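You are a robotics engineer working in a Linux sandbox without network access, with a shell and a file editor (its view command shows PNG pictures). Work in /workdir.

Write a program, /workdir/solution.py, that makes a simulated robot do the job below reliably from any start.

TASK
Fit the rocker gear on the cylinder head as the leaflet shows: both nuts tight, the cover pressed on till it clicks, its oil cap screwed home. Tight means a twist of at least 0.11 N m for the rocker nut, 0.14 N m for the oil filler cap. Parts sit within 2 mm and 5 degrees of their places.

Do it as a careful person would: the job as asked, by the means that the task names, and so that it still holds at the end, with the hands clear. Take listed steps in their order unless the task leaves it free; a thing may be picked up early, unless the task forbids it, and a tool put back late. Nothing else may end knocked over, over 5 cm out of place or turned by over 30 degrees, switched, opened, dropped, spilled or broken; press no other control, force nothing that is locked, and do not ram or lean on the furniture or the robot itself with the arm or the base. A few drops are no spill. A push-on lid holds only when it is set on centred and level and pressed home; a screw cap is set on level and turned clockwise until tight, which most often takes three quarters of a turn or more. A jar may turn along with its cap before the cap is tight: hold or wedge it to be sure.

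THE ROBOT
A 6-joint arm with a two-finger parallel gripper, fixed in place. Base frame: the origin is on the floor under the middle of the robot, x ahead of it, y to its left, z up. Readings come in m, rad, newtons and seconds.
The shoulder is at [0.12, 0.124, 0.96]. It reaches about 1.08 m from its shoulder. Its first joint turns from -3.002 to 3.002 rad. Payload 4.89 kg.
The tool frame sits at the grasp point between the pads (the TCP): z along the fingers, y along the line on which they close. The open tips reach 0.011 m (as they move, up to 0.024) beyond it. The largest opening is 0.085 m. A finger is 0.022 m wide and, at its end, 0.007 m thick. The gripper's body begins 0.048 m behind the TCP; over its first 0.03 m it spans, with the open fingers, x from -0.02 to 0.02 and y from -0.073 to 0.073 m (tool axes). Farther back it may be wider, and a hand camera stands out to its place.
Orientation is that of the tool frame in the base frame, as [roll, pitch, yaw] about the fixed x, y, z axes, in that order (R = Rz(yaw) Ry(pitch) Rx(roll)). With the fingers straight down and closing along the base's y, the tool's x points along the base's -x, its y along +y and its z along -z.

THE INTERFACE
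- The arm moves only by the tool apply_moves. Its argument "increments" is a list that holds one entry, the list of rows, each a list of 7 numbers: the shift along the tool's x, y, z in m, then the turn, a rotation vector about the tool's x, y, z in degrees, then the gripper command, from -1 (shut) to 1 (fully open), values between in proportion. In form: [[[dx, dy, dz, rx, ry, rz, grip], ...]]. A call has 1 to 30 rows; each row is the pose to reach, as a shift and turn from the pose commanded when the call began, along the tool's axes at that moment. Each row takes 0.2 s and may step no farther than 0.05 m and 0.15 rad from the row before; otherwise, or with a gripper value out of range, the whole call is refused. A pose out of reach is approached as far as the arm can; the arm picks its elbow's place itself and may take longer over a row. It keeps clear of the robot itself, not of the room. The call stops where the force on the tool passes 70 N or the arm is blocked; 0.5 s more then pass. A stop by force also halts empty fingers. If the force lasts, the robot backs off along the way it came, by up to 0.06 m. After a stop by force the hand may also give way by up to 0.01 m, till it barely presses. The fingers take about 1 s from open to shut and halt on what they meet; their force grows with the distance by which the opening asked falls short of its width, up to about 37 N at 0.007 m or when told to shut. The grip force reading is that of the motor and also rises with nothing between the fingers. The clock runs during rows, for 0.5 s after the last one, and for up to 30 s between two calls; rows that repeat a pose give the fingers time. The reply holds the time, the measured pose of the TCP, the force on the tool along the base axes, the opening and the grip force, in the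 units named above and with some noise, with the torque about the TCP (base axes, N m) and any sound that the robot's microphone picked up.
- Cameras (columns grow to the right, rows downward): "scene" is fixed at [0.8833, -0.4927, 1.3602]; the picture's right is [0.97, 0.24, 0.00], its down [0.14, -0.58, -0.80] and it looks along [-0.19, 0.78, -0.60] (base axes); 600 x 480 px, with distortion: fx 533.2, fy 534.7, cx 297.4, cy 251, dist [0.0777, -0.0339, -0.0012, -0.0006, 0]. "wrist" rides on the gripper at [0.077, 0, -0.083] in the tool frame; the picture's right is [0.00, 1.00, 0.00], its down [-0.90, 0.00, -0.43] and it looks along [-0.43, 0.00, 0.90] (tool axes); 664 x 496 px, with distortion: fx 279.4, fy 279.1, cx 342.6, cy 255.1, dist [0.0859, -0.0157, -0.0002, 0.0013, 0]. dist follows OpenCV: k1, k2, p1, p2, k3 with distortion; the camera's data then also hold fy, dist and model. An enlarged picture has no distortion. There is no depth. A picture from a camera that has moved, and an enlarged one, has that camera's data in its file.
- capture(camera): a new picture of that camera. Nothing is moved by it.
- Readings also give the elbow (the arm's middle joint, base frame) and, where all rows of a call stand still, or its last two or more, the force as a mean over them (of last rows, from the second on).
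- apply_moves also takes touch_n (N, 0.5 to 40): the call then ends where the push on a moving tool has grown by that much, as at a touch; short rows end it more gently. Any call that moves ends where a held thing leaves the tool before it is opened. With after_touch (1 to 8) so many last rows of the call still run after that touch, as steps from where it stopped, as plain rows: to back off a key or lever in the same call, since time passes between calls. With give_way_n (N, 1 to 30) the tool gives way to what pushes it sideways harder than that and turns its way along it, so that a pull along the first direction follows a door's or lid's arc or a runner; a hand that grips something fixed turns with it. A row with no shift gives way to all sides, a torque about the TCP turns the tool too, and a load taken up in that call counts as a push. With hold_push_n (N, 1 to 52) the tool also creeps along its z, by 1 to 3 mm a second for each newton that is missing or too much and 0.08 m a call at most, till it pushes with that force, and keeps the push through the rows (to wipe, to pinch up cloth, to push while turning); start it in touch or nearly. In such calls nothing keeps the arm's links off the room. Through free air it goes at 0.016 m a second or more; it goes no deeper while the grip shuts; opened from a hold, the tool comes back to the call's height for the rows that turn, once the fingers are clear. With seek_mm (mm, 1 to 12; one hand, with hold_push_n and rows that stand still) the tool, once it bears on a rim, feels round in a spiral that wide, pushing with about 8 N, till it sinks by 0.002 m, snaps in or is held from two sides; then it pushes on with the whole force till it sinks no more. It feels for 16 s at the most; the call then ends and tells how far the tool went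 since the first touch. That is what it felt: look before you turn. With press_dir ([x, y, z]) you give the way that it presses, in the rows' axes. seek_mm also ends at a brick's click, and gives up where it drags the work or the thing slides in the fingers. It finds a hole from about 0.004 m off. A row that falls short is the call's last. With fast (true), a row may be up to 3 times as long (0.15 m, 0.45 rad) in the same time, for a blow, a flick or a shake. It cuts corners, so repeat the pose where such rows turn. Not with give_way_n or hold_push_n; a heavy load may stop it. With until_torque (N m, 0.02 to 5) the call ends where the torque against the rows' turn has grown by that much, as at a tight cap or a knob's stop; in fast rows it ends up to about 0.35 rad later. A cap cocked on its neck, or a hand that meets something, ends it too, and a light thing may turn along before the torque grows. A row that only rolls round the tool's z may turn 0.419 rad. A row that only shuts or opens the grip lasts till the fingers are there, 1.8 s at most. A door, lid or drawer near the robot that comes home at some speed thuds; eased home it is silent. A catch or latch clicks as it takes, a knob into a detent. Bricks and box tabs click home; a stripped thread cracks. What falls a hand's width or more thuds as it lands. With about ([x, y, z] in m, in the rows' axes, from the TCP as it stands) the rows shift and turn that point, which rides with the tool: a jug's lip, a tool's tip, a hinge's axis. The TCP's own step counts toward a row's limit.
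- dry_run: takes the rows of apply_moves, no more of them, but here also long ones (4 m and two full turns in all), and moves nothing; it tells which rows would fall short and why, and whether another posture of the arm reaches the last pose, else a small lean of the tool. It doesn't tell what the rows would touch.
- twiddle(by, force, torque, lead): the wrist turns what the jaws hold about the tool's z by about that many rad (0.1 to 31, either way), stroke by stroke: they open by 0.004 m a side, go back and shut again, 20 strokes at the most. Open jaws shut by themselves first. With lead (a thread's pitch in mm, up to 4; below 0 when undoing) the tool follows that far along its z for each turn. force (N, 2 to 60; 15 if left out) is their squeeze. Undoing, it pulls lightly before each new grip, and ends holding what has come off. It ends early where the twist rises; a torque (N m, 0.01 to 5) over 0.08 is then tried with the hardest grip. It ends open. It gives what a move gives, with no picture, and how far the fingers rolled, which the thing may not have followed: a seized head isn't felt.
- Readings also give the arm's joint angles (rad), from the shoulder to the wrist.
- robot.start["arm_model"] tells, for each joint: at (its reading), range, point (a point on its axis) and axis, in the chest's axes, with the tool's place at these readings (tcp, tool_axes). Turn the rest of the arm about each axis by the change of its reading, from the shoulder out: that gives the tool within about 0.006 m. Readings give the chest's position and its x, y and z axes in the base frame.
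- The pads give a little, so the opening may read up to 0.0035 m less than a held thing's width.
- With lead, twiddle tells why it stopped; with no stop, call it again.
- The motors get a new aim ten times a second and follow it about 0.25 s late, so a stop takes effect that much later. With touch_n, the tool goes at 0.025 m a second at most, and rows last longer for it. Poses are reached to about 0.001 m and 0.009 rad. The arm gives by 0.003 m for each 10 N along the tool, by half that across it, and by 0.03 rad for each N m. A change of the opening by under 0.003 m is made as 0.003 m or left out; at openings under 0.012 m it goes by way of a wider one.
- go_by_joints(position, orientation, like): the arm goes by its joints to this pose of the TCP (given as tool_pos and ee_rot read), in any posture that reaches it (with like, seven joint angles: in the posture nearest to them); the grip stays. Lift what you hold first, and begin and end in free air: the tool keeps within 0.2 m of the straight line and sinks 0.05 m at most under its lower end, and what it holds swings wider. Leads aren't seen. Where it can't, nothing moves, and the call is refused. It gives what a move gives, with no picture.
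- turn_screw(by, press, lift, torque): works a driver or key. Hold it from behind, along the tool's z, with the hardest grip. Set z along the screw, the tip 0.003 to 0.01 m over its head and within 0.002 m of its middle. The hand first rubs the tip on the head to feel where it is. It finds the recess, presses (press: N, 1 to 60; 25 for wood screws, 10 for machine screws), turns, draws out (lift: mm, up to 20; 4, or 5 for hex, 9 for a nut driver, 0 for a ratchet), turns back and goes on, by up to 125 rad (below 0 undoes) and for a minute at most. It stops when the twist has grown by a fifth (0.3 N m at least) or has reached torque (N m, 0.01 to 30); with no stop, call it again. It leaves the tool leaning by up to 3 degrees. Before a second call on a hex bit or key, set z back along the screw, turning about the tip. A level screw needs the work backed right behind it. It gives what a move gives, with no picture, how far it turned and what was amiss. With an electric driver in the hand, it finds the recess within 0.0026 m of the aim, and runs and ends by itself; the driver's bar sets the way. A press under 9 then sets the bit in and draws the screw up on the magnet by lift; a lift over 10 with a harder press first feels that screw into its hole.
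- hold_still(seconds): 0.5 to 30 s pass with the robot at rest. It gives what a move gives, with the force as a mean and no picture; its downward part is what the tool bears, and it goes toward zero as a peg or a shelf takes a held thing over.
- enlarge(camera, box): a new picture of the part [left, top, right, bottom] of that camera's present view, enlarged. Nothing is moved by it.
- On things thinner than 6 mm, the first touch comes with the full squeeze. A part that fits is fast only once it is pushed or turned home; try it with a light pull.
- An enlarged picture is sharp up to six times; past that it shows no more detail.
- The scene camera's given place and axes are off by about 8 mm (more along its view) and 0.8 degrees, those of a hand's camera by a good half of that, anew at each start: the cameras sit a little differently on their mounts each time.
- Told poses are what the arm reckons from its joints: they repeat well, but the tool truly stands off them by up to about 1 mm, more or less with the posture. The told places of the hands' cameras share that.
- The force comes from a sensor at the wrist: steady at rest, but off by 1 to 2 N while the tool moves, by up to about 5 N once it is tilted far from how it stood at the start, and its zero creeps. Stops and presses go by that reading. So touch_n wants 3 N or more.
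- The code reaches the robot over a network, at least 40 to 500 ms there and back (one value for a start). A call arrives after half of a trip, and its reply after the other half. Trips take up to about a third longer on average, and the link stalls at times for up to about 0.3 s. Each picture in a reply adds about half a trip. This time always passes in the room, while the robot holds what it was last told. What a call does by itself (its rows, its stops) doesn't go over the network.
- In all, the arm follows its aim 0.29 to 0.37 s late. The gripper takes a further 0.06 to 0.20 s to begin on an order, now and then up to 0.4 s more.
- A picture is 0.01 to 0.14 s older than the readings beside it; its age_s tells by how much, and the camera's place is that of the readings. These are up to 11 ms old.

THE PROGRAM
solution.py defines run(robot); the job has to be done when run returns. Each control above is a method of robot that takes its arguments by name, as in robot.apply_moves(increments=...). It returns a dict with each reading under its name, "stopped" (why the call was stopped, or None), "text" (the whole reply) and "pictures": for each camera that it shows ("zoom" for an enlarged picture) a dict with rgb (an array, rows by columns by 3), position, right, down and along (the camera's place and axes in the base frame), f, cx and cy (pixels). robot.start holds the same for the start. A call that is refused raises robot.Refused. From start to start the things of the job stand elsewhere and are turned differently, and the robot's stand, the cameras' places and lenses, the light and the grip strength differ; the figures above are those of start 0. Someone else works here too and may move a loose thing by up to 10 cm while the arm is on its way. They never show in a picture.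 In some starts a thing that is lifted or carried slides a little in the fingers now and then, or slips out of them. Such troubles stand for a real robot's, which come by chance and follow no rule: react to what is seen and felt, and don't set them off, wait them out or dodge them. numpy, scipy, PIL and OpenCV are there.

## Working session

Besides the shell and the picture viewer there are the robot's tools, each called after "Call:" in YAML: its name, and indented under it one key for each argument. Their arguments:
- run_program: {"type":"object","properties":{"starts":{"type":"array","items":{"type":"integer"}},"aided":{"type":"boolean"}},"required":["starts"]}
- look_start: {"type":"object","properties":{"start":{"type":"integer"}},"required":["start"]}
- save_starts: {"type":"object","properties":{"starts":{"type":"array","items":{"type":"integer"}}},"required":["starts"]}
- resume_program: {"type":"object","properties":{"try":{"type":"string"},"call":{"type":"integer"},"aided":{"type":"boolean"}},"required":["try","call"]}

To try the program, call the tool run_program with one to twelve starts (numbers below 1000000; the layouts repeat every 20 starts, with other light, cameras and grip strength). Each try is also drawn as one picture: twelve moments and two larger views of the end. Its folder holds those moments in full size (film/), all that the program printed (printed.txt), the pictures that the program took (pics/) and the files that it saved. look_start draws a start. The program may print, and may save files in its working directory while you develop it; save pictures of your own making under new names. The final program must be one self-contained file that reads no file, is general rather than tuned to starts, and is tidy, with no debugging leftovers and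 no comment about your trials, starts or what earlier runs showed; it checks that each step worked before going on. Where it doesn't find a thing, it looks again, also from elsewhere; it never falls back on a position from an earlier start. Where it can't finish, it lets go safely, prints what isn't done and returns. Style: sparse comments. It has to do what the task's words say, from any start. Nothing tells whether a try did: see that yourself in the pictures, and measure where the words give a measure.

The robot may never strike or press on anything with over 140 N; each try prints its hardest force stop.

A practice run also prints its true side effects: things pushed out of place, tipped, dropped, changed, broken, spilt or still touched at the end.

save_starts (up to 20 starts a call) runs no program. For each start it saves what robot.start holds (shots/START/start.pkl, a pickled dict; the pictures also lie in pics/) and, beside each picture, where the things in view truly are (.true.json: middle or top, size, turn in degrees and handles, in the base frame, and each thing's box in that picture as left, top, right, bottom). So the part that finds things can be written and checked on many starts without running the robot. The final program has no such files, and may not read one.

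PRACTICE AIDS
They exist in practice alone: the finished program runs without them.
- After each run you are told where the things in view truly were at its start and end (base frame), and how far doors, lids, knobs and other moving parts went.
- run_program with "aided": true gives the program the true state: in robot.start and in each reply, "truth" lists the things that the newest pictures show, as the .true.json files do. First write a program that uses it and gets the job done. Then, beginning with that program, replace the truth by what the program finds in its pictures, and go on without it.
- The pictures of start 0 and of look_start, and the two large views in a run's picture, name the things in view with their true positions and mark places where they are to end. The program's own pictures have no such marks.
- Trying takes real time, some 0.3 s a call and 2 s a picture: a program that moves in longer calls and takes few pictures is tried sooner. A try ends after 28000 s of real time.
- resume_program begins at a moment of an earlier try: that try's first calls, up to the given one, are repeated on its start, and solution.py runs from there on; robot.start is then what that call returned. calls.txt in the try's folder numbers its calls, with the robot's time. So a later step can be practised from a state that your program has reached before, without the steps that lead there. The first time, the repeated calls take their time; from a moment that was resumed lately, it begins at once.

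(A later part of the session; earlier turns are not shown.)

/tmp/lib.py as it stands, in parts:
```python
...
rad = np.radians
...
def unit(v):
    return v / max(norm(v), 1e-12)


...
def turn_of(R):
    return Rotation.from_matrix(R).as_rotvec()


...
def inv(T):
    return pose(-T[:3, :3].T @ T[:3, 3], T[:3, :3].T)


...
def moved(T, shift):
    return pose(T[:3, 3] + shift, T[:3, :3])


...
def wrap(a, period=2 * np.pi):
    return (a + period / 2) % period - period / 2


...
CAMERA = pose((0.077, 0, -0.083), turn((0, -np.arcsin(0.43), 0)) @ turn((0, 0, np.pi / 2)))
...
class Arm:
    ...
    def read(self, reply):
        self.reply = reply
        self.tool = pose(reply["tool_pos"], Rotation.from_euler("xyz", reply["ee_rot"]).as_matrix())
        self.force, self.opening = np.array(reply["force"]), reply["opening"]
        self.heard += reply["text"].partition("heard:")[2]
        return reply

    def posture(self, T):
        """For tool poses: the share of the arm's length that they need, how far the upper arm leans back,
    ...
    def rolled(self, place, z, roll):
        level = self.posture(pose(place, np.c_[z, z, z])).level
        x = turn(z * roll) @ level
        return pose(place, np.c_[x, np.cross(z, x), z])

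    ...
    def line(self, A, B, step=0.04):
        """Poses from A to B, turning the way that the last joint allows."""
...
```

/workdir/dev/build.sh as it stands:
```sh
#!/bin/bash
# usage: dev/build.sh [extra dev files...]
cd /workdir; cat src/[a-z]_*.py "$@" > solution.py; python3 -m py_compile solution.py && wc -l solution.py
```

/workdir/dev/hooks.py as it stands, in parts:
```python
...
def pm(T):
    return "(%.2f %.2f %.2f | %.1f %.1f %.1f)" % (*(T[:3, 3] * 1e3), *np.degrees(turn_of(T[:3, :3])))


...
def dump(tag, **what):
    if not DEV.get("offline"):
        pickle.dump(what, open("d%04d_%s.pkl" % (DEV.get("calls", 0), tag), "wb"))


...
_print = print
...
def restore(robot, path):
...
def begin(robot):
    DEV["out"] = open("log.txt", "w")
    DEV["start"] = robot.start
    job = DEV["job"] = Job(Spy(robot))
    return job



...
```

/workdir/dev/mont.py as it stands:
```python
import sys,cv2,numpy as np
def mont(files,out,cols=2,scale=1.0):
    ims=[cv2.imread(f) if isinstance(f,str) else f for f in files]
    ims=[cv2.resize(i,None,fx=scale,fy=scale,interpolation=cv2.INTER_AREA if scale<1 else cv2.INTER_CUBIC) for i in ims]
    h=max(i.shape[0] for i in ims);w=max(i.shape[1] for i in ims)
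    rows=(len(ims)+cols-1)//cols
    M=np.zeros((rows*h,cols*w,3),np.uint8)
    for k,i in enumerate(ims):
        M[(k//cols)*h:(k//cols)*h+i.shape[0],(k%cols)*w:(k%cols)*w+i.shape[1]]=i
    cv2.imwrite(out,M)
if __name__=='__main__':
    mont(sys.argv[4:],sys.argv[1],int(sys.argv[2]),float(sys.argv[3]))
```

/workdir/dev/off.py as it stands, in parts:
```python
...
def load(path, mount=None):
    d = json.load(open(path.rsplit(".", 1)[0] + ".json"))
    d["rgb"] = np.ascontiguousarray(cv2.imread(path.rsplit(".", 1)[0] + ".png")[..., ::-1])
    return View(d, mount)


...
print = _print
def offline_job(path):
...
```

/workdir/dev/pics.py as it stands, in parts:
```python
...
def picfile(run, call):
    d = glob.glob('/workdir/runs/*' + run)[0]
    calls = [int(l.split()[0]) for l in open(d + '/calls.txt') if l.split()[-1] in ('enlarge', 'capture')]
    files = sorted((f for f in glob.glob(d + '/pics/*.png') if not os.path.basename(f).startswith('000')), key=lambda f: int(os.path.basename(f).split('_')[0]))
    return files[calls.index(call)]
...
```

```bash
cd /workdir; cat dev/pics.py; cat > /tmp/t1.py <<'E'
exec(open('/workdir/dev/off.py').read())
for c in (276,279,284,292,299):
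    try:
        f = picfile('runs/015_start75', c)
    except Exception as e:
        print(c, e); continue
    v = load(f)
    print(c, f, pm(v.told @ inv(CAMERA)), json.load(open(f.rsplit('.',1)[0]+'.json')).get('age_s'))
E
python3 /tmp/t1.py; grep -n "reach" runs/015_start{62,63,75}/log.txt | cut -c1-420 | head -24
```

```text
import glob, os
def picfile(run, call):
    d = glob.glob('/workdir/runs/*' + run)[0]
    calls = [int(l.split()[0]) for l in open(d + '/calls.txt') if l.split()[-1] in ('enlarge', 'capture')]
    files = sorted((f for f in glob.glob(d + '/pics/*.png') if not os.path.basename(f).startswith('000')), key=lambda f: int(os.path.basename(f).split('_')[0]))
    return files[calls.index(call)]
if __name__ == '__main__':
    import sys
    print(' '.join(picfile(a.split(':')[0], int(a.split(':')[1])) for a in sys.argv[1:]))
276 list index out of range
279 list index out of range
284 list index out of range
292 list index out of range
299 list index out of range
runs/015_start62/log.txt:237:[313 1092s] PRINT the arm was stopped: out of reach; trying again
runs/015_start62/log.txt:238:[315 1096s] PRINT the arm was stopped: out of reach; trying again
runs/015_start62/log.txt:239:[316 1097s] PRINT the arm was stopped: out of reach; trying again
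runs/015_start62/log.txt:240:[317 1098s] PRINT the arm was stopped: out of reach; trying again
runs/015_start62/log.txt:242:[318 1100s] PRINT the arm was stopped: out of reach; at the end
runs/015_start62/log.txt:243:[319 1101s] PRINT Stopped: the arm was stopped: out of reach. Not fitted: guide plate, pushrod, pushrod, rocker arm, rocker arm, pivot ball, pivot ball, rocker nut, rocker nut, gasket, rocker cover, oil cap.
runs/015_start62/log.txt:244:[320 1102s] PRINT The hand couldn't be cleared: the arm was stopped: out of reach.
runs/015_start63/log.txt:31:[82 269s] PRINT the arm was stopped: out of reach; trying again
runs/015_start63/log.txt:105:[222 697s] PRINT the arm was stopped: out of reach; trying again
runs/015_start63/log.txt:106:[223 699s] PRINT the arm was stopped: out of reach; trying again
runs/015_start63/log.txt:107:[224 700s] PRINT the arm was stopped: out of reach; trying again
runs/015_start63/log.txt:108:[225 700s] PRINT the arm was stopped: out of reach; trying again
runs/015_start63/log.txt:110:[226 701s] PRINT the arm was stopped: out of reach; at the end
runs/015_start63/log.txt:111:[227 702s] PRINT Stopped: the arm was stopped: out of reach. Not fitted: guide plate, pushrod, pushrod, rocker arm, rocker arm, pivot ball, pivot ball, rocker nut, rocker nut, gasket, rocker cover, oil cap.
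runs/015_start75/log.txt:289:[564 1604s] PRINT the arm was stopped: out of reach; trying again
runs/015_start75/log.txt:290:[565 1605s] PRINT the arm was stopped: out of reach; trying again
runs/015_start75/log.txt:291:[566 1606s] PRINT the arm was stopped: out of reach; trying again
runs/015_start75/log.txt:292:[567 1607s] PRINT the arm was stopped: out of reach; trying again
runs/015_start75/log.txt:294:[568 1608s] PRINT the arm was stopped: out of reach; at the end
runs/015_start75/log.txt:295:[569 1608s] PRINT Stopped: the arm was stopped: out of reach. Not fitted: guide plate, pushrod, pushrod, rocker arm, rocker arm, pivot ball, pivot ball, rocker nut, rocker nut, gasket, rocker cover, oil cap.
```

```bash
cd /workdir; cat > /tmp/t1.py <<'E'
exec(open('/workdir/dev/off.py').read())
for c in (276,279,284,292,299):
    f = picfile('015_start75', c)
    v = load(f)
    print(c, f, pm(v.told @ inv(CAMERA)), json.load(open(f.rsplit('.',1)[0]+'.json')).get('age_s'))
job = offline_job('runs/015_start75/cp_9.pkl')
for run, calls in (('015_start62', range(300,313)), ('015_start63', range(205,222)), ('015_start63', range(74,90)), ('015_start75', range(550,564))):
    for c in calls:
        try: f = picfile(run, c)
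        except ValueError: continue
        T = load(f).told @ inv(CAMERA)
        p = job.arm.posture(T)
        print(run, c, pm(T), 'z', T[:3,2], 'stretch %.2f rear %.0f roll %.2f' % (p.stretch, np.degrees(p.rear), p.roll))
E
python3 /tmp/t1.py; sed -n 230,238p runs/015_start62/log.txt | cut -c1-330;  sed -n 26,33p runs/015_start63/log.txt | cut -c1-330; sed -n 99,106p runs/015_start63/log.txt | cut -c1-330; sed -n 283,290p runs/015_start75/log.txt | cut -c1-330
```

```text
276 /workdir/runs/015_start75/pics/319_zoom.png (442.95 -525.25 795.21 | 7.8 179.7 0.2) 0.047
279 /workdir/runs/015_start75/pics/322_zoom.png (425.29 -499.28 775.43 | 165.7 69.8 -0.3) 0.023
284 /workdir/runs/015_start75/pics/328_zoom.png (450.70 -539.60 1042.28 | 159.6 83.2 0.0) 0.035
[285 977s] locate pushrod False q 0.04/0.02 credits -0.33@90 -1.09@105 -1.39@74 -1.89@105 views 3 at [-196.9 -108.6    0.2] yaw 128.7 tilt 90.0 true-est [-31.2  36.5  39.8] yaw -70.0 tilt 0 cpu 6.4
[287 986s] by_change pushrod 1.13 1.07 1.05 1.04 0.75 (168.90 36.79 10.23 | 38.9 59.8 41.9) true-est [-414.5  222.9   15.7] yaw -70.0 tilt 0 cpu 6.1
[289 996s] by_change pushrod 1.24 1.06 0.85 0.74 (-84.49 71.32 -14.02 | -1.0 -28.5 48.9) true-est [-220.7  -18.1   18.6] yaw -70.0 tilt 0 cpu 6.0
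[296 1028s] locate pushrod False q 0.21/0.13 credits 0.18@90 0.17@90 0.13@90 -0.69@97 views 3 at [-113.9   63.3    5.8] yaw 179.0 tilt 90.0 true-est [-211.4  -26.3   34.2] yaw -70.0 tilt 0 cpu 10.3
[302 1048s] locate pushrod False q 0.36/0.13 credits -0.44@90 -0.49@88 -0.68@89 -0.69@90 views 3 at [210.   40.3  -0.1] yaw 50.7 tilt 90.0 true-est [-424.1  219.1   40. ] yaw -70.0 tilt 0 cpu 7.5
[308 1072s] locate pushrod False q 0.32/0.20 credits 0.19@93 0.17@85 -0.23@58 -0.37@73 views 3 at [-104.8   74.2    3.1] yaw -179.0 tilt 93.0 true-est [-225.6  -27.5   36.8] yaw -70.0 tilt 0 cpu 7.0
[310 1080s] by_colour pushrod 0.80 0.80 0.74 (-310.25 -223.70 -11.43 | -4.7 -9.7 44.8) true-est [96.3 71.2 12.1] yaw -45.0 tilt 0 cpu 3.8
[313 1092s] PRINT the arm was stopped: out of reach; trying again
[315 1096s] PRINT the arm was stopped: out of reach; trying again
[56 162s] by_change pushrod 1.14 1.11 0.66 0.65 (-46.51 1.47 61.72 | -33.4 -51.5 42.5) true-est [-194.5   37.6  -42.2] yaw -67.0 tilt 0 cpu 7.2
[62 191s] locate pushrod False q 0.30/0.02 credits 0.19@90 0.17@90 0.17@90 0.16@90 views 3 at [-70.1 174.9   7.2] yaw -141.8 tilt 90.0 true-est [-320.4  -73.7   32.4] yaw -67.0 tilt 0 cpu 15.2
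[68 212s] locate pushrod False q 0.20/0.16 credits 0.18@82 0.13@51 0.12@70 0.05@64 views 3 at [-58.7  18.1  88.9] yaw 7.5 tilt 82.1 true-est [-217.7   45.4  -49.3] yaw -67.0 tilt 0 cpu 8.4
[75 240s] locate pushrod False q 0.13/0.09 credits -0.04@65 -2.30@0 -2.44@0 -2.45@0 views 3 at [-72.8   7.3  98.2] yaw 5.8 tilt 64.9 true-est [-200.1   43.   -58.6] yaw -67.0 tilt 0 cpu 13.4
[77 250s] by_colour pushrod 1.00 0.98 0.87 0.74 0.71 (-37.83 -174.25 3.49 | 69.2 -69.5 -69.5) true-est [-68.4 167.8  36.2] yaw -67.0 tilt 0 cpu 4.3
[82 269s] PRINT the arm was stopped: out of reach; trying again
[87 277s] by_change pushrod 0.93 0.73 0.61 0.57 (-117.21 6.85 -18.04 | -29.5 11.5 36.3) true-est [-183.6   -1.9   23.4] yaw -67.0 tilt 0 cpu 6.2
[89 286s] by_change pushrod 1.00 0.94 0.91 0.81 (-128.65 -24.08 48.09 | -76.6 46.1 44.1) true-est [-168.2   -0.8  -10.9] yaw -67.0 tilt 0 cpu 6.6
[204 658s] plan (0.00 0.00 92.22 | 46.6 -173.9 -0.0) w 7.0 spare 8 lean 0/0 roll -0.01/-0.41 stretch 0.374 cpu 0.3
[209 671s] close_in False off [-0.32  0.03 -0.53]
[211 675s] picked o 6.80 g 32 in hand (-0.29 0.00 91.69 | 46.6 -173.9 -0.0)
[211 675s] DROP pushrod at [-283.  -98.   91.] height 51 step carry from head 248
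[212 675s]   . apply_moves {} F [0.9 1.  1. ] Mz 0.000 o 12.8 g 0 
[212 677s] PRINT the part left the fingers; trying again
[222 697s] PRINT the arm was stopped: out of reach; trying again
[223 699s] PRINT the arm was stopped: out of reach; trying again
[536 1486s] by_change pivot ball 1.16 1.15 1.08 1.06 (131.73 50.35 7.57 | 54.2 -90.5 -88.8) true-est [-68.9 167.2   0.2] yaw 144.0 tilt 90 cpu 5.2
[538 1494s] by_change pivot ball 0.99 0.80 0.76 0.71 (-42.54 -27.39 22.15 | 59.1 -111.3 78.3) true-est [-128.9  -13.   -12.8] yaw 144.0 tilt 90 cpu 5.5
[544 1525s] locate pivot ball False q 0.40/0.23 credits 0.32@93 0.23@115 -0.38@116 -0.79@63 views 3 at [129.7  49.2   6.5] yaw -162.6 tilt 93.4 true-est [-64.8 166.4   1.2] yaw 144.0 tilt 90 cpu 22.1
[550 1547s] locate pivot ball False q 0.25/0.19 credits 0.16@129 -0.07@156 -0.19@154 -0.20@157 views 3 at [191.1  69.2  90.5] yaw 1.6 tilt 129.3 true-est [-168.5   99.   -84.8] yaw -135.0 tilt 0 cpu 10.3
[557 1575s] locate pivot ball False q 0.34/0.24 credits 0.20@105 0.16@127 0.10@122 -0.03@56 views 3 at [182.1  65.9  89.6] yaw 14.3 tilt 105.2 true-est [-172.5   90.3  -83.9] yaw -135.0 tilt 0 cpu 8.5
[559 1585s] by_colour pivot ball 1.32 1.19 1.09 (134.91 -171.05 7.60 | 81.6 -40.0 -41.3) true-est [94.2  9.5 -0.1] yaw 144.0 tilt 90 cpu 2.2
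[564 1604s] PRINT the arm was stopped: out of reach; trying again
[565 1605s] PRINT the arm was stopped: out of reach; trying againTraceback (most recent call last):
  File "/tmp/t1.py", line 3, in <module>
    f = picfile('015_start75', c)
  File "/workdir/dev/pics.py", line 6, in picfile
    return files[calls.index(call)]
                 ~~~~~~~~~~~^^^^^^
ValueError: 292 is not in list
```

```bash
cd /workdir; ls runs/015_start75/pics | grep png | tr '\n' ' ' | cut -c1-1500; echo; grep -c "enlarge\|capture" runs/015_start75/calls.txt; ls runs/015_start75/pics | grep -c png; grep "enlarge\|capture" runs/015_start75/calls.txt | awk '{printf "%s:%s ", $1, $4}' | cut -c1-1500; cat runs/015_start75/pics/319_zoom.json
```

```text
000_scene.png 000_wrist.png 001_scene.png 003_zoom.png 006_zoom.png 008_zoom.png 011_zoom.png 014_zoom.png 016_zoom.png 019_zoom.png 021_zoom.png 024_zoom.png 026_zoom.png 029_zoom.png 032_zoom.png 034_zoom.png 037_zoom.png 040_zoom.png 044_zoom.png 057_zoom.png 059_zoom.png 062_zoom.png 066_zoom.png 070_zoom.png 073_zoom.png 076_zoom.png 078_zoom.png 081_zoom.png 085_zoom.png 096_zoom.png 098_zoom.png 101_zoom.png 104_zoom.png 107_zoom.png 109_zoom.png 112_zoom.png 114_zoom.png 116_zoom.png 120_zoom.png 127_zoom.png 130_zoom.png 138_zoom.png 140_zoom.png 142_zoom.png 145_zoom.png 148_zoom.png 159_zoom.png 161_zoom.png 164_zoom.png 167_zoom.png 170_zoom.png 172_zoom.png 174_zoom.png 177_zoom.png 179_zoom.png 181_zoom.png 184_zoom.png 186_zoom.png 188_zoom.png 191_zoom.png 193_zoom.png 196_zoom.png 205_zoom.png 207_zoom.png 209_zoom.png 213_zoom.png 220_zoom.png 222_zoom.png 224_zoom.png 228_zoom.png 234_zoom.png 242_zoom.png 244_zoom.png 246_zoom.png 249_zoom.png 256_zoom.png 263_zoom.png 265_zoom.png 268_zoom.png 270_zoom.png 272_zoom.png 274_zoom.png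 277_zoom.png 279_zoom.png 281_zoom.png 283_zoom.png 285_zoom.png 287_zoom.png 290_zoom.png 292_zoom.png 294_zoom.png 296_zoom.png 299_zoom.png 310_zoom.png 313_wrist.png 315_zoom.png 317_zoom.png 319_zoom.png 322_zoom.png 328_zoom.png 330_zoom.png 332_zoom.png 335_zoom.png 343_zoom.png 345_zoom.png 347_zoom.png 351_zoom.png 359_zoom.png 361_zoom.png 363_zoom.png 366_zoom.png 375_zoom.png 377_zoom.png 379_zoom.png 382_zoom.png 3

190
192
1:capture 3:enlarge 5:enlarge 7:enlarge 9:enlarge 11:enlarge 13:enlarge 15:enlarge 17:enlarge 19:enlarge 21:enlarge 23:enlarge 25:enlarge 27:enlarge 29:enlarge 31:enlarge 34:enlarge 44:enlarge 46:enlarge 48:enlarge 51:enlarge 54:enlarge 56:enlarge 58:enlarge 60:enlarge 62:enlarge 65:enlarge 75:enlarge 77:enlarge 79:enlarge 82:enlarge 84:enlarge 86:enlarge 88:enlarge 90:enlarge 92:enlarge 95:enlarge 101:enlarge 104:enlarge 111:enlarge 113:enlarge 115:enlarge 117:enlarge 120:enlarge 130:enlarge 132:enlarge 134:enlarge 137:enlarge 139:enlarge 141:enlarge 143:enlarge 145:enlarge 147:enlarge 149:enlarge 151:enlarge 153:enlarge 155:enlarge 157:enlarge 159:enlarge 162:enlarge 170:enlarge 172:enlarge 174:enlarge 177:enlarge 184:enlarge 186:enlarge 188:enlarge 191:enlarge 197:enlarge 204:enlarge 206:enlarge 208:enlarge 211:enlarge 217:enlarge 224:enlarge 226:enlarge 228:enlarge 230:enlarge 232:enlarge 234:enlarge 236:enlarge 238:enlarge 240:enlarge 242:enlarge 244:enlarge 246:enlarge 248:enlarge 250:enlarge 252:enlarge 254:enlarge 257:enlarge 267:enlarge 270:capture 272:enlarge 274:enlarge 276:enlarge 279:enlarge 284:enlarge 286:enlarge 288:enlarge 291:enlarge 299:enlarge 301:enlarge 303:enlarge 306:enlarge 314:enlarge 316:enlarge 318:enlarge 321:enlarge 329:enlarge 331:enlarge 333:enlarge 336:enlarge 344:enlarge 346:enlarge 348:enlarge 351:enlarge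 360:enlarge 362:enlarge 364:enlarge 366:enlarge 369:enlarge 379:enlarge 381:enlarge 383:enlarge 385:enlarge 387:enlarge 389:enlarge 391:en
{"position": [0.3661, -0.5188, 0.8781], "right": [0.0865, 0.9963, 0.0027], "down": [0.8988, -0.0791, 0.4313], "along": [0.4299, -0.0349, -0.9021], "f": 450.0, "cx": 369.7, "cy": 213.6, "age_s": 0.047}
```

```bash
cd /workdir; cat > dev/t_reach.py <<'E'


def run(robot):
    print(robot.start["text"])
    job, _ = restore(robot, "/workdir/runs/015_start63/cp_1.pkl")
    arm = job.arm
    arm.aim = arm.tool
    p = arm.posture(arm.tool)
    _print(pm(arm.tool), arm.tool[:3, 2], p[:3])
    for d in np.r_[np.eye(3), -np.eye(3)]:
        S = inv(arm.tool) @ moved(arm.tool, d * 0.04)
        r = robot.dry_run(increments=[[[float(v) for v in (*S[:3, 3], 0, 0, 0, 1)]]])
        _print(d, {k: v for k, v in r.items() if k != "pictures"})
E
dev/build.sh dev/hooks.py dev/t_reach.py; ls runs/015_start63/*.pkl | head -3
```

```text
2187 solution.py
runs/015_start63/cp_1.pkl
runs/015_start63/cp_2.pkl
runs/015_start63/d0051_loc.pkl
```

Call:
resume_program:
  try: "015_start63"
  call: 82

```text
start 63: the program ran to its end; ended at 269 s after 6 calls; force stops 0; side effects: none; picture: runs/016_start63/film.png
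truly, at the start (base frame, m): small cylinder head middle [0.632, 0.178, 0.79], turned 130.0 degrees; pushrod guide plate middle [0.47, 0.166, 0.751], turned -45.0 degrees; pushrod middle [0.375, 0.262, 0.772], turned -45.0 degrees; rocker arm middle [0.83, 0.121, 0.74], turned -164.0 degrees; rocker pivot ball middle [0.753, 0.004, 0.745], turned -45.0 degrees; pushrod middle [0.414, 0.223, 0.772], turned -45.0 degrees; rocker arm middle [0.796, 0.042, 0.74], turned 47.0 degrees; rocker pivot ball middle [0.795, -0.039, 0.745], turned -45.0 degrees; cork cover gasket middle [0.534, 0.315, 0.743], turned -45.0 degrees; rocker nut middle [0.753, -0.18, 0.741], turned -21.0 degrees; rocker nut middle [0.74, 0.042, 0.741], turned 58.0 degrees; rocker cover middle [0.876, -0.214, 0.771], turned -163.0 degrees; oil filler cap middle [0.53, 0.035, 0.74], turned -56.0 degrees; cylinder head board middle [0.661, 0.124, 0.741], turned -45.0 degrees
truly, at the end (base frame, m): small cylinder head middle [0.632, 0.178, 0.79], turned 130.0 degrees; pushrod guide plate middle [0.47, 0.166, 0.751], turned -45.0 degrees; pushrod middle [0.375, 0.262, 0.772], turned -45.0 degrees; rocker arm middle [0.83, 0.121, 0.74], turned -164.0 degrees; rocker pivot ball middle [0.753, 0.004, 0.745], turned -45.0 degrees; pushrod middle [0.414, 0.223, 0.772], turned -67.0 degrees; rocker arm middle [0.796, 0.042, 0.74], turned 47.0 degrees; rocker pivot ball middle [0.795, -0.039, 0.745], turned -45.0 degrees; cork cover gasket middle [0.534, 0.315, 0.743], turned -45.0 degrees; rocker nut middle [0.753, -0.18, 0.741], turned -21.0 degrees; rocker nut middle [0.74, 0.042, 0.741], turned 58.0 degrees; rocker cover middle [0.876, -0.214, 0.771], turned -163.0 degrees; oil filler cap middle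 [0.53, 0.035, 0.74], turned -56.0 degrees; cylinder head board middle [0.661, 0.124, 0.741], turned -45.0 degrees
allow a turn about the tool's z of: [2.967, -2.967]
chest position: [-0.0001, -0.0001, 0.9601]
chest axes: [[1.0, 0.0, 0.0], [0.0, 1.0, 0.0], [0.0, 0.0, 1.0]]
time: 268.6
tool_pos: [0.3979, 0.0663, 0.8346]
ee_rot: [3.006, 0.325, 2.87]
force: [0.3, -0.5, 0.9]
moment: [0.1, 0.06, 0.04]
opening: 0.0852
grip_force: 0.1
joint angles: [-0.326, -0.101, 0.0, 2.787, 3.004, 1.417, -0.051]
elbow: [0.0219, 0.0201, 1.3829]
out of reach, approached as far as the arm can: row 14 (row 14: the arm would meet the robot's body; short by 0.008 m and 0.0 rad)
joints allow a turn about the tool's z of: [2.967, -2.967]
chest position: [-0.0001, -0.0001, 0.9601]
chest axes: [[1.0, 0.0, 0.0], [0.0, 1.0, 0.0], [0.0, 0.0, 1.0]]
(397.90 66.30 834.60 | 19.9 159.1 7.2) [ 0.34  0.05 -0.94] (np.float64(0.18048655426245863), np.float64(0.09940070194955375), np.float64(-0.05059599202932505))
[1. 0. 0.] {'stopped': None, 'text': 'every row is in reach', 'every row is in reach': ''}
[0. 1. 0.] {'stopped': None, 'text': 'every row is in reach', 'every row is in reach': ''}
[0. 0. 1.] {'stopped': None, 'text': 'every row is in reach', 'every row is in reach': ''}
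[-1. -0. -0.] {'stopped': None, 'text': "would fall short: row 1 (row 1: the arm would meet the robot's body; short by 0.04 m and 0.0 rad; another posture of the arm reaches the last pose)", 'would fall short': "row 1 (row 1: the arm would meet the robot's body; short by 0.04 m and 0.0 rad; another posture of the arm reaches the last pose)"}
[-0. -1. -0.] {'stopped': None, 'text': "would fall short: row 1 (row 1: the arm would meet the robot's body; short by 0.036 m and 0.0 rad; no clear posture reaches the last pose from here; it does with the tool turned by [-0.244, 0.07, -0.087] rad about the base axes)", 'would fall short': "row 1 (row 1: the arm would meet the robot's body; short by 0.036 m and 0.0 rad; no clear posture reaches the last pose from here; it does with the tool turned by [-0.244, 0.07, -0.087] rad about the base axes)"}
[-0. -0. -1.] {'stopped': None, 'text': "would fall short: row 1 (row 1: the arm would meet the robot's body; short by 0.039 m and 0.0 rad; no clear posture reaches the last pose from here; it does with the tool turned by [-0.244, 0.07, -0.087] rad about the base axes)", 'would fall short': "row 1 (row 1: the arm would meet the robot's body; short by 0.039 m and 0.0 rad; no clear posture reaches the last pose from here; it does with the tool turned by [-0.244, 0.07, -0.087] rad about the base axes)"}
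```

```bash
cd /workdir; cat > dev/t_reach.py <<'E'


def run(robot):
    job = begin(robot)
    arm = job.arm
    rng = np.random.default_rng(1)
    out = []
    while len(out) < 900:
        r, h, z = rng.uniform(0.2, 0.6) if len(out) % 3 else rng.uniform(0.6, 1.0), rng.uniform(-1.1, 1.1), rng.uniform(0.74, 1.25)
        lean, way, roll = rad(rng.uniform(0, 56)), rng.uniform(0, 6.283), rng.uniform(-2.9, 2.9)
        T = arm.rolled(np.r_[arm.base[:2] + r * np.array([np.cos(h), np.sin(h)]), z],
                       np.array([np.sin(lean) * np.cos(way), np.sin(lean) * np.sin(way), -np.cos(lean)]), roll)
        p = arm.posture(T)
        if not (p.stretch < 0.992 and p.rear < rad(10)):
            continue
        mid = moved(T, unit((T[:3, 3] - arm.base) * (1, 1, 0)) * (0.65 - r))
        a, b = arm.line(arm.aim, mid), arm.line(mid, T)
        poses = a[::-max(len(a) // 12, 1)][::-1][-15:] + b[::-max(len(b) // 6, 1)][::-1][-12:]
        rows = [[float(v) for v in (*S[:3, 3], *np.degrees(turn_of(S[:3, :3])), 1)] for S in [inv(arm.aim) @ P for P in poses]]
        try:
            text = robot.dry_run(increments=[rows])["text"]
        except robot.Refused as e:
            text = "refused %s" % e
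        out.append(dict(T=T, stretch=p.stretch, rear=p.rear, roll=p.roll, lean=lean, r=r, z=z, way=wrap(way - h), text=text, rows=len(rows), joints=p.joints, base=arm.base))
    pickle.dump(out, open("reach.pkl", "wb"))
E
dev/build.sh dev/hooks.py dev/t_reach.py
```

```text
2199 solution.py
```

Call:
run_program:
  starts: [63]
  aided: true

```text
start 63: the program ran to its end; ended at 71 s after 900 calls; force stops 0; side effects: none; picture: runs/017_start63/film.png
truly, at the start (base frame, m): small cylinder head middle [0.632, 0.178, 0.79], turned 130.0 degrees; pushrod guide plate middle [0.47, 0.166, 0.751], turned -45.0 degrees; pushrod middle [0.375, 0.262, 0.772], turned -45.0 degrees; rocker arm middle [0.83, 0.121, 0.74], turned -164.0 degrees; rocker pivot ball middle [0.753, 0.004, 0.745], turned -45.0 degrees; pushrod middle [0.414, 0.223, 0.772], turned -45.0 degrees; rocker arm middle [0.796, 0.042, 0.74], turned 47.0 degrees; rocker pivot ball middle [0.795, -0.039, 0.745], turned -45.0 degrees; cork cover gasket middle [0.534, 0.315, 0.743], turned -45.0 degrees; rocker nut middle [0.753, -0.18, 0.741], turned -21.0 degrees; rocker nut middle [0.74, 0.042, 0.741], turned 58.0 degrees; rocker cover middle [0.876, -0.214, 0.771], turned -163.0 degrees; oil filler cap middle [0.53, 0.035, 0.74], turned -56.0 degrees; cylinder head board middle [0.661, 0.124, 0.741], turned -45.0 degrees
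truly, at the end (base frame, m): small cylinder head middle [0.632, 0.178, 0.79], turned 130.0 degrees; pushrod guide plate middle [0.47, 0.166, 0.751], turned -45.0 degrees; pushrod middle [0.375, 0.262, 0.772], turned -45.0 degrees; rocker arm middle [0.83, 0.121, 0.74], turned -164.0 degrees; rocker pivot ball middle [0.753, 0.004, 0.745], turned -45.0 degrees; pushrod middle [0.414, 0.223, 0.772], turned -45.0 degrees; rocker arm middle [0.796, 0.042, 0.74], turned 47.0 degrees; rocker pivot ball middle [0.795, -0.039, 0.745], turned -45.0 degrees; cork cover gasket middle [0.534, 0.315, 0.743], turned -45.0 degrees; rocker nut middle [0.753, -0.18, 0.741], turned -21.0 degrees; rocker nut middle [0.74, 0.042, 0.741], turned 58.0 degrees; rocker cover middle [0.876, -0.214, 0.771], turned -163.0 degrees; oil filler cap middle [0.53, 0.035, 0.74], turned -56.0 degrees; cylinder head board middle [0.661, 0.124, 0.741], turned -45.0 degrees
```

```bash
cd /workdir; cat > /tmp/t2.py <<'E'
import pickle, re, numpy as np, collections
out = pickle.load(open('/workdir/runs/017_start63/reach.pkl','rb'))
bad = [o for o in out if 'every row' not in o['text']]
print(len(bad), 'bad of', len(out))
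print(collections.Counter(re.sub(r'[-\d.]+','#',o['text'])[:70] for o in bad).most_common(12))
for lo in np.arange(0, 1, 0.05):
    s = [o for o in out if lo <= o['stretch'] < lo+0.05]
    print('%.2f'%lo, len(s), sum('every row' not in o['text'] for o in s))
for o in sorted(bad, key=lambda o: -o['stretch'])[:60]:
    print('str %.2f rear %.0f roll %.1f lean %.0f way %.0f r %.2f z %.2f rows %d' % (o['stretch'], np.degrees(o['rear']), o['roll'], np.degrees(o['lean']), np.degrees(o['way']), o['r'], o['z'], o['rows']), o['text'][18:110])
E
python3 /tmp/t2.py
```

```text
124 bad of 900
[('would fall short: row #, #, #, # (row #: joint # at its end (# is at t', 14), ("would fall short: row # (row #: the arm would meet the robot's body; s", 12), ('would fall short: row #, #, # (row #: joint # at its end (# is at the ', 12), ('would fall short: row #, #, #, #, #, #, #, # (row #: joint # at its en', 11), ('would fall short: row # (row #: joint # at its end (# is at the should', 10), ('would fall short: row #, # (row #: joint # at its end (# is at the sho', 10), ('would fall short: row #, #, #, #, #, #, # (row #: joint # at its end (', 9), ('would fall short: row #, #, #, #, #, # (row #: joint # at its end (# i', 9), ('would fall short: row #, #, #, #, # (row #: joint # at its end (# is a', 8), ("would fall short: row #, # (row #: the arm would meet the robot's body", 7), ('would fall short: row #, #, #, #, #, #, #, #, #, # (row #: joint # at ', 6), ("would fall short: row #, #, # (row #: the arm would meet the robot's b", 4)]
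0.00 2 2
0.05 6 6
0.10 7 7
0.15 15 9
0.20 15 3
0.25 22 3
0.30 29 1
0.35 41 2
0.40 43 5
0.45 54 4
0.50 56 6
0.55 72 8
0.60 61 3
0.65 81 7
0.70 72 11
0.75 86 14
0.80 75 7
0.85 55 11
0.90 59 9
0.95 49 6
str 0.99 rear -45 roll 0.9 lean 46 way 154 r 0.57 z 1.20 rows 15 row 11, 12, 13, 14 (row 11: joint 3 at its end (1 is at the shoulder); short by 0.005 m and 
str 0.99 rear -44 roll 1.1 lean 52 way 167 r 0.53 z 1.22 rows 19 row 12, 13, 14, 15, 16, 17, 18 (row 12: joint 3 at its end (1 is at the shoulder); short by 
str 0.97 rear -44 roll -0.4 lean 52 way -158 r 0.57 z 1.16 rows 14 row 10, 11, 12 (row 10: joint 3 at its end (1 is at the shoulder); short by 0.013 m and 0.07
str 0.97 rear -44 roll 2.4 lean 43 way -180 r 0.59 z 1.14 rows 14 row 12 (row 12: joint 3 at its end (1 is at the shoulder); short by 0.018 m and 0.175 rad; a
str 0.97 rear -60 roll -2.7 lean 3 way -35 r 0.88 z 0.94 rows 19 row 12, 13, 14, 15, 16, 17, 18, 19 (row 12: joint 6 at its end (1 is at the shoulder); short
str 0.97 rear -39 roll 2.2 lean 33 way -148 r 0.62 z 1.18 rows 15 row 14, 15 (row 14: joint 6 at its end (1 is at the shoulder); short by 0.01 m and 1.134 rad
str 0.94 rear -61 roll 2.8 lean 47 way 154 r 0.68 z 0.86 rows 15 row 14, 15 (row 14: joint 6 at its end (1 is at the shoulder); short by 0.003 m and 0.524 ra
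str 0.94 rear -50 roll 2.4 lean 43 way -91 r 0.81 z 1.06 rows 18 row 14, 15, 16, 17, 18 (row 14: joint 6 at its end (1 is at the shoulder); short by 0.006 m 
str 0.93 rear -29 roll -0.8 lean 49 way 138 r 0.51 z 1.23 rows 18 row 13, 14, 15 (row 13: joint 3 at its end (1 is at the shoulder); short by 0.025 m and 0.05
str 0.92 rear -28 roll 2.2 lean 37 way 64 r 0.74 z 1.25 rows 17 row 14, 15, 16, 17 (row 14: joint 6 at its end (1 is at the shoulder); short by 0.008 m and 
str 0.91 rear -27 roll 2.9 lean 38 way -158 r 0.53 z 1.19 rows 18 row 14 (row 14: joint 3 at its end (1 is at the shoulder); short by 0.025 m and 0.175 rad; a
str 0.91 rear -52 roll -2.4 lean 46 way -71 r 0.87 z 1.00 rows 19 row 12, 13, 14, 15, 16, 17, 18, 19 (row 12: joint 6 at its end (1 is at the shoulder); short
str 0.91 rear -43 roll 2.2 lean 44 way 67 r 0.84 z 1.08 rows 20 row 13, 14, 15, 16, 17, 18, 19, 20 (row 13: joint 6 at its end (1 is at the shoulder); short
str 0.90 rear -38 roll 2.4 lean 21 way -105 r 0.74 z 1.07 rows 16 row 13, 14, 15, 16 (row 13: joint 6 at its end (1 is at the shoulder); short by 0.009 m and 
str 0.90 rear -22 roll -2.7 lean 33 way 128 r 0.54 z 1.22 rows 16 row 13, 14, 15, 16 (row 13: joint 3 at its end (1 is at the shoulder); short by 0.008 m and 
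str 0.90 rear -21 roll -0.4 lean 44 way 166 r 0.45 z 1.23 rows 16 row 8, 9, 10, 11, 12 (row 8: joint 3 at its end (1 is at the shoulder); short by 0.005 m and
str 0.89 rear -37 roll 2.6 lean 13 way -45 r 0.79 z 1.08 rows 18 row 12, 13, 14, 15, 16, 17, 18 (row 12: joint 6 at its end (1 is at the shoulder); short by 
str 0.89 rear -51 roll 2.9 lean 32 way -108 r 0.77 z 0.90 rows 18 row 14, 15, 16, 17, 18 (row 14: joint 6 at its end (1 is at the shoulder); short by 0.004 m 
str 0.89 rear -30 roll 1.9 lean 40 way 112 r 0.63 z 1.12 rows 16 row 15, 16 (row 15: joint 6 at its end (1 is at the shoulder); short by 0.009 m and 1.187 ra
str 0.89 rear -72 roll 2.7 lean 50 way 44 r 0.94 z 0.74 rows 23 row 14, 15, 16, 17, 18, 19, 20, 21, 22, 23 (row 14: joint 6 at its end (1 is at the shoulder
str 0.88 rear -33 roll 2.5 lean 54 way 166 r 0.50 z 1.10 rows 17 row 12, 13 (row 12: joint 3 at its end (1 is at the shoulder); short by 0.008 m and 0.087 ra
str 0.87 rear -19 roll 2.3 lean 39 way 173 r 0.46 z 1.20 rows 20 row 13, 14, 15, 16 (row 13: joint 3 at its end (1 is at the shoulder); short by 0.016 m and 
str 0.87 rear -15 roll -1.5 lean 28 way -160 r 0.48 z 1.22 rows 20 row 15 (row 15: joint 3 at its end (1 is at the shoulder); short by 0.024 m and 0.052 rad; a
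str 0.87 rear -29 roll -1.9 lean 55 way 179 r 0.47 z 1.13 rows 17 row 11, 12, 13 (row 11: joint 3 at its end (1 is at the shoulder); short by 0.017 m and 0.22
str 0.87 rear -24 roll 2.6 lean 2 way 172 r 0.66 z 1.15 rows 16 row 14, 15, 16 (row 14: joint 6 at its end (1 is at the shoulder); short by 0.006 m and 0.75
str 0.85 rear -39 roll -2.8 lean 13 way -119 r 0.73 z 0.97 rows 16 row 13, 14, 15, 16 (row 13: joint 6 at its end (1 is at the shoulder); short by 0.002 m and 
str 0.84 rear -17 roll 1.5 lean 45 way 140 r 0.46 z 1.18 rows 20 row 14, 15 (row 14: joint 3 at its end (1 is at the shoulder); short by 0.006 m and 0.035 ra
str 0.83 rear -21 roll 2.7 lean 54 way -104 r 0.57 z 1.18 rows 17 row 14, 15, 16, 17 (row 14: joint 6 at its end (1 is at the shoulder); short by 0.006 m and 
str 0.82 rear -17 roll -0.3 lean 53 way -138 r 0.45 z 1.17 rows 19 row 13 (row 13: joint 3 at its end (1 is at the shoulder); short by 0.027 m and 0.052 rad; a
str 0.81 rear -33 roll 2.3 lean 24 way 9 r 0.81 z 1.03 rows 18 row 12, 13, 14, 15, 16, 17, 18 (row 12: joint 6 at its end (1 is at the shoulder); short by 
str 0.81 rear -4 roll 1.3 lean 37 way 153 r 0.38 z 1.22 rows 22 row 14, 15, 16 (row 14: joint 3 at its end (1 is at the shoulder); short by 0.016 m and 0.08
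str 0.81 rear -38 roll 2.2 lean 30 way 173 r 0.61 z 0.90 rows 16 row 14, 15, 16 (row 14: joint 6 at its end (1 is at the shoulder); short by 0.009 m and 1.06
str 0.80 rear -19 roll -0.7 lean 52 way 157 r 0.42 z 1.12 rows 19 row 12, 13 (row 12: joint 3 at its end (1 is at the shoulder); short by 0.008 m and 0.052 ra
str 0.80 rear -16 roll 2.7 lean 52 way 160 r 0.40 z 1.14 rows 22 row 12, 13, 14, 15, 16, 17, 18, 19, 20, 21, 22 (row 12: joint 6 at its end (1 is at the shou
str 0.79 rear -31 roll 2.6 lean 56 way -152 r 0.49 z 0.99 rows 20 row 13, 14, 15, 16, 17, 18, 19, 20 (row 13: joint 6 at its end (1 is at the shoulder); short
str 0.79 rear -42 roll 2.7 lean 30 way -157 r 0.62 z 0.84 rows 15 row 13, 14, 15 (row 13: joint 6 at its end (1 is at the shoulder); short by 0.008 m and 0.80
str 0.79 rear -30 roll 2.9 lean 55 way 157 r 0.47 z 0.99 rows 20 row 15, 16, 17, 18, 19, 20 (row 15: joint 6 at its end (1 is at the shoulder); short by 0.00
str 0.78 rear -14 roll -2.4 lean 9 way 156 r 0.57 z 1.11 rows 14 row 12, 13, 14 (row 12: joint 6 at its end (1 is at the shoulder); short by 0.005 m and 0.83
str 0.78 rear -19 roll 2.6 lean 29 way 50 r 0.71 z 1.12 rows 17 row 12, 13, 14, 15, 16, 17 (row 12: joint 6 at its end (1 is at the shoulder); short by 0.01
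str 0.78 rear -23 roll -2.6 lean 15 way -130 r 0.62 z 1.03 rows 14 row 12, 13, 14 (row 12: joint 6 at its end (1 is at the shoulder); short by 0.005 m and 0.83
str 0.78 rear -4 roll 2.0 lean 52 way 165 r 0.31 z 1.21 rows 24 row 10, 11, 12, 13, 14, 15, 16, 17 (row 10: joint 3 at its end (1 is at the shoulder); short
str 0.78 rear -8 roll -2.6 lean 54 way -114 r 0.44 z 1.21 rows 21 row 14, 15, 16, 17, 18, 19, 20, 21 (row 14: joint 6 at its end (1 is at the shoulder); short
str 0.78 rear -0 roll 2.2 lean 42 way -166 r 0.32 z 1.22 rows 24 row 14, 15, 16, 17, 18, 19, 20, 21, 22, 23, 24 (row 14: joint 3 at its end (1 is at the shou
str 0.77 rear 5 roll 0.5 lean 33 way -150 r 0.33 z 1.24 rows 24 row 14, 15, 16 (row 14: joint 3 at its end (1 is at the shoulder); short by 0.011 m and 0.01
str 0.77 rear -8 roll 2.6 lean 35 way -69 r 0.60 z 1.22 rows 16 row 13, 14, 15, 16 (row 13: joint 6 at its end (1 is at the shoulder); short by 0.007 m and 
str 0.76 rear -5 roll 2.8 lean 44 way 129 r 0.40 z 1.17 rows 21 row 12, 13, 14, 15, 16, 17, 18, 19, 20, 21 (row 12: joint 6 at its end (1 is at the shoulder
str 0.76 rear 7 roll -2.8 lean 30 way 139 r 0.34 z 1.23 rows 21 row 13 (row 13: joint 3 at its end (1 is at the shoulder); short by 0.013 m and 0.035 rad; a
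str 0.75 rear -9 roll 1.9 lean 45 way -155 r 0.39 z 1.13 rows 19 row 12 (row 12: joint 3 at its end (1 is at the shoulder); short by 0.012 m and 0.052 rad; a
str 0.74 rear 6 roll 2.8 lean 54 way -178 r 0.22 z 1.25 rows 26 row 12, 13, 14, 15, 16, 17, 18 (row 12: joint 3 at its end (1 is at the shoulder); short by 
str 0.73 rear -19 roll -2.7 lean 7 way 38 r 0.66 z 1.03 rows 14 row 13, 14 (row 13: joint 6 at its end (1 is at the shoulder); short by 0.003 m and 0.489 ra
str 0.73 rear 10 roll -1.6 lean 33 way 146 r 0.30 z 1.21 rows 24 row 15 (row 15: joint 3 at its end (1 is at the shoulder); short by 0.016 m and 0.105 rad; a
str 0.73 rear 3 roll 2.0 lean 38 way 72 r 0.51 z 1.22 rows 18 row 13, 14, 15, 16, 17, 18 (row 13: joint 6 at its end (1 is at the shoulder); short by 0.01
str 0.73 rear -17 roll -2.9 lean 39 way 131 r 0.49 z 1.03 rows 19 row 14, 15, 16, 17, 18, 19 (row 14: joint 6 at its end (1 is at the shoulder); short by 0.00
str 0.73 rear 5 roll 2.7 lean 13 way -133 r 0.44 z 1.19 rows 21 row 14, 15, 16, 17, 18, 19, 20, 21 (row 14: joint 6 at its end (1 is at the shoulder); short
str 0.72 rear 7 roll -0.3 lean 42 way 138 r 0.30 z 1.20 rows 17 row 8 (row 8: joint 3 at its end (1 is at the shoulder); short by 0.019 m and 0.052 rad; ano
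str 0.71 rear -45 roll 2.6 lean 42 way 47 r 0.79 z 0.84 rows 18 row 13, 14, 15, 16, 17, 18 (row 13: joint 6 at its end (1 is at the shoulder); short by 0.00
str 0.70 rear -29 roll 2.8 lean 15 way 95 r 0.65 z 0.89 rows 14 row 13, 14 (row 13: joint 6 at its end (1 is at the shoulder); short by 0.003 m and 0.454 ra
str 0.70 rear 3 roll -1.3 lean 47 way 157 r 0.29 z 1.16 rows 25 row 13, 14, 15, 16 (row 13: joint 3 at its end (1 is at the shoulder); short by 0.003 m and 
str 0.70 rear 4 roll 0.3 lean 43 way 141 r 0.32 z 1.16 rows 24 row 15 (row 15: joint 3 at its end (1 is at the shoulder); short by 0.007 m and 0.017 rad; a
str 0.70 rear 1 roll 2.7 lean 31 way 76 r 0.52 z 1.16 rows 19 row 12, 13, 14, 15, 16, 17, 18, 19 (row 12: joint 6 at its end (1 is at the shoulder); short
```

```bash
cd /workdir; cat > /tmp/t2.py <<'E'
import pickle, re, numpy as np, collections
out = pickle.load(open('/workdir/runs/017_start63/reach.pkl','rb'))
bad = [o for o in out if 'every row' not in o['text'] and 'joint 6' not in o['text'] and not ('joint 3' in o['text'] and o['stretch'] > 0.45)]
for o in sorted(bad, key=lambda o: -o['stretch'])[:26]:
    print('str %.2f rear %.0f roll %.1f lean %.0f way %.0f r %.2f z %.2f rows %d' % (o['stretch'], np.degrees(o['rear']), o['roll'], np.degrees(o['lean']), np.degrees(o['way']), o['r'], o['z'], o['rows']), o['text'][18:120])
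print(sorted(round(o['stretch'],2) for o in out if 'every row' in o['text'])[:30])
E
python3 /tmp/t2.py
```

```text
str 0.26 rear -10 roll -2.6 lean 30 way 137 r 0.22 z 0.75 rows 26 row 26 (row 26: the arm would meet the robot's body; short by 0.012 m and 0.017 rad; no clear posture 
str 0.23 rear -61 roll 1.0 lean 54 way -16 r 0.43 z 0.79 rows 21 row 18, 19, 20, 21 (row 18: the arm would meet the robot's body; short by 0.015 m and 0.0 rad; no clea
str 0.22 rear -6 roll -0.8 lean 35 way -120 r 0.21 z 0.78 rows 21 row 21 (row 21: the arm would meet the robot's body; short by 0.005 m and 0.0 rad; no clear posture re
str 0.19 rear -86 roll 1.6 lean 52 way -4 r 0.38 z 0.74 rows 22 row 20, 21, 22 (row 20: the arm would meet the robot's body; short by 0.008 m and 0.0 rad; another pos
str 0.18 rear -58 roll -2.3 lean 41 way -13 r 0.39 z 0.76 rows 22 row 22 (row 22: the arm would meet the robot's body; short by 0.031 m and 0.017 rad; no clear posture 
str 0.17 rear -7 roll -0.6 lean 32 way 20 r 0.39 z 0.82 rows 16 row 16 (row 16: the arm would meet the robot's body; short by 0.008 m and 0.017 rad; no clear posture 
str 0.17 rear -40 roll -0.2 lean 54 way -51 r 0.32 z 0.84 rows 22 row 22 (row 22: the arm would meet the robot's body; short by 0.009 m and 0.0 rad; no clear posture re
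str 0.16 rear 8 roll -2.3 lean 8 way -100 r 0.24 z 0.79 rows 26 row 26 (row 26: the arm would meet the robot's body; short by 0.019 m and 0.017 rad; no clear posture 
str 0.16 rear -65 roll -1.3 lean 44 way -47 r 0.30 z 0.76 rows 24 row 23, 24 (row 23: the arm would meet the robot's body; short by 0.023 m and 0.0 rad; no clear postur
str 0.16 rear -13 roll -1.2 lean 43 way -3 r 0.41 z 0.87 rows 22 row 22 (row 22: the arm would meet the robot's body; short by 0.017 m and 0.017 rad; no clear posture 
str 0.15 rear -23 roll -2.4 lean 51 way 29 r 0.41 z 0.83 rows 22 row 22 (row 22: the arm would meet the robot's body; short by 0.023 m and 0.052 rad; no clear posture 
str 0.15 rear 8 roll -2.8 lean 12 way -11 r 0.29 z 0.81 rows 24 row 24 (row 24: the arm would meet the robot's body; short by 0.024 m and 0.035 rad; no clear posture 
str 0.15 rear -44 roll -1.2 lean 28 way -11 r 0.35 z 0.75 rows 21 row 21 (row 21: the arm would meet the robot's body; short by 0.025 m and 0.017 rad; no clear posture 
str 0.15 rear 10 roll -1.3 lean 8 way 98 r 0.23 z 0.78 rows 20 row 20 (row 20: the arm would meet the robot's body; short by 0.033 m and 0.052 rad; no clear posture 
str 0.14 rear 10 roll 1.2 lean 33 way 38 r 0.32 z 0.82 rows 24 row 23, 24 (row 23: the arm would meet the robot's body; short by 0.003 m and 0.0 rad; another posture
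str 0.13 rear 9 roll -2.8 lean 19 way 35 r 0.29 z 0.80 rows 24 row 24 (row 24: the arm would meet the robot's body; short by 0.041 m and 0.07 rad; another posture of
str 0.12 rear -52 roll -2.1 lean 29 way -38 r 0.30 z 0.75 rows 24 row 23, 24 (row 23: the arm would meet the robot's body; short by 0.01 m and 0.0 rad; another posture 
str 0.10 rear -54 roll -0.4 lean 41 way 15 r 0.37 z 0.78 rows 23 row 22, 23 (row 22: the arm would meet the robot's body; short by 0.018 m and 0.017 rad; another postu
str 0.09 rear -32 roll -0.2 lean 43 way 5 r 0.37 z 0.83 rows 15 row 14, 15 (row 14: the arm would meet the robot's body; short by 0.015 m and 0.017 rad; another postu
str 0.09 rear -7 roll -2.5 lean 5 way -7 r 0.23 z 0.76 rows 26 row 25, 26 (row 25: the arm would meet the robot's body; short by 0.031 m and 0.035 rad; another postu
str 0.09 rear -113 roll 1.0 lean 42 way -47 r 0.22 z 0.77 rows 25 row 22, 23, 24, 25 (row 22: the arm would meet the robot's body; short by 0.018 m and 0.0 rad; no clea
str 0.09 rear -38 roll -1.1 lean 50 way 42 r 0.30 z 0.75 rows 25 row 23, 24, 25 (row 23: the arm would meet the robot's body; short by 0.018 m and 0.035 rad; no clear 
str 0.07 rear -17 roll -0.2 lean 32 way -18 r 0.31 z 0.83 rows 24 row 23, 24 (row 23: the arm would meet the robot's body; short by 0.04 m and 0.017 rad; another postur
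str 0.05 rear -117 roll -2.5 lean 44 way -52 r 0.21 z 0.80 rows 24 row 22, 23, 24 (row 22: the arm would meet the robot's body; short by 0.042 m and 0.0 rad; no clear po
str 0.01 rear 5 roll -0.2 lean 49 way 14 r 0.34 z 0.83 rows 23 row 21, 22, 23 (row 21: the arm would meet the robot's body; short by 0.015 m and 0.0 rad; no clear po
[np.float64(0.18), np.float64(0.18), np.float64(0.19), np.float64(0.19), np.float64(0.19), np.float64(0.2), np.float64(0.2), np.float64(0.21), np.float64(0.21), np.float64(0.23), np.float64(0.23), np.float64(0.23), np.float64(0.23), np.float64(0.23), np.float64(0.24), np.float64(0.24), np.float64(0.24), np.float64(0.25), np.float64(0.25), np.float64(0.26), np.float64(0.26), np.float64(0.26), np.float64(0.26), np.float64(0.27), np.float64(0.27), np.float64(0.27), np.float64(0.28), np.float64(0.28), np.float64(0.28), np.float64(0.28)]
```

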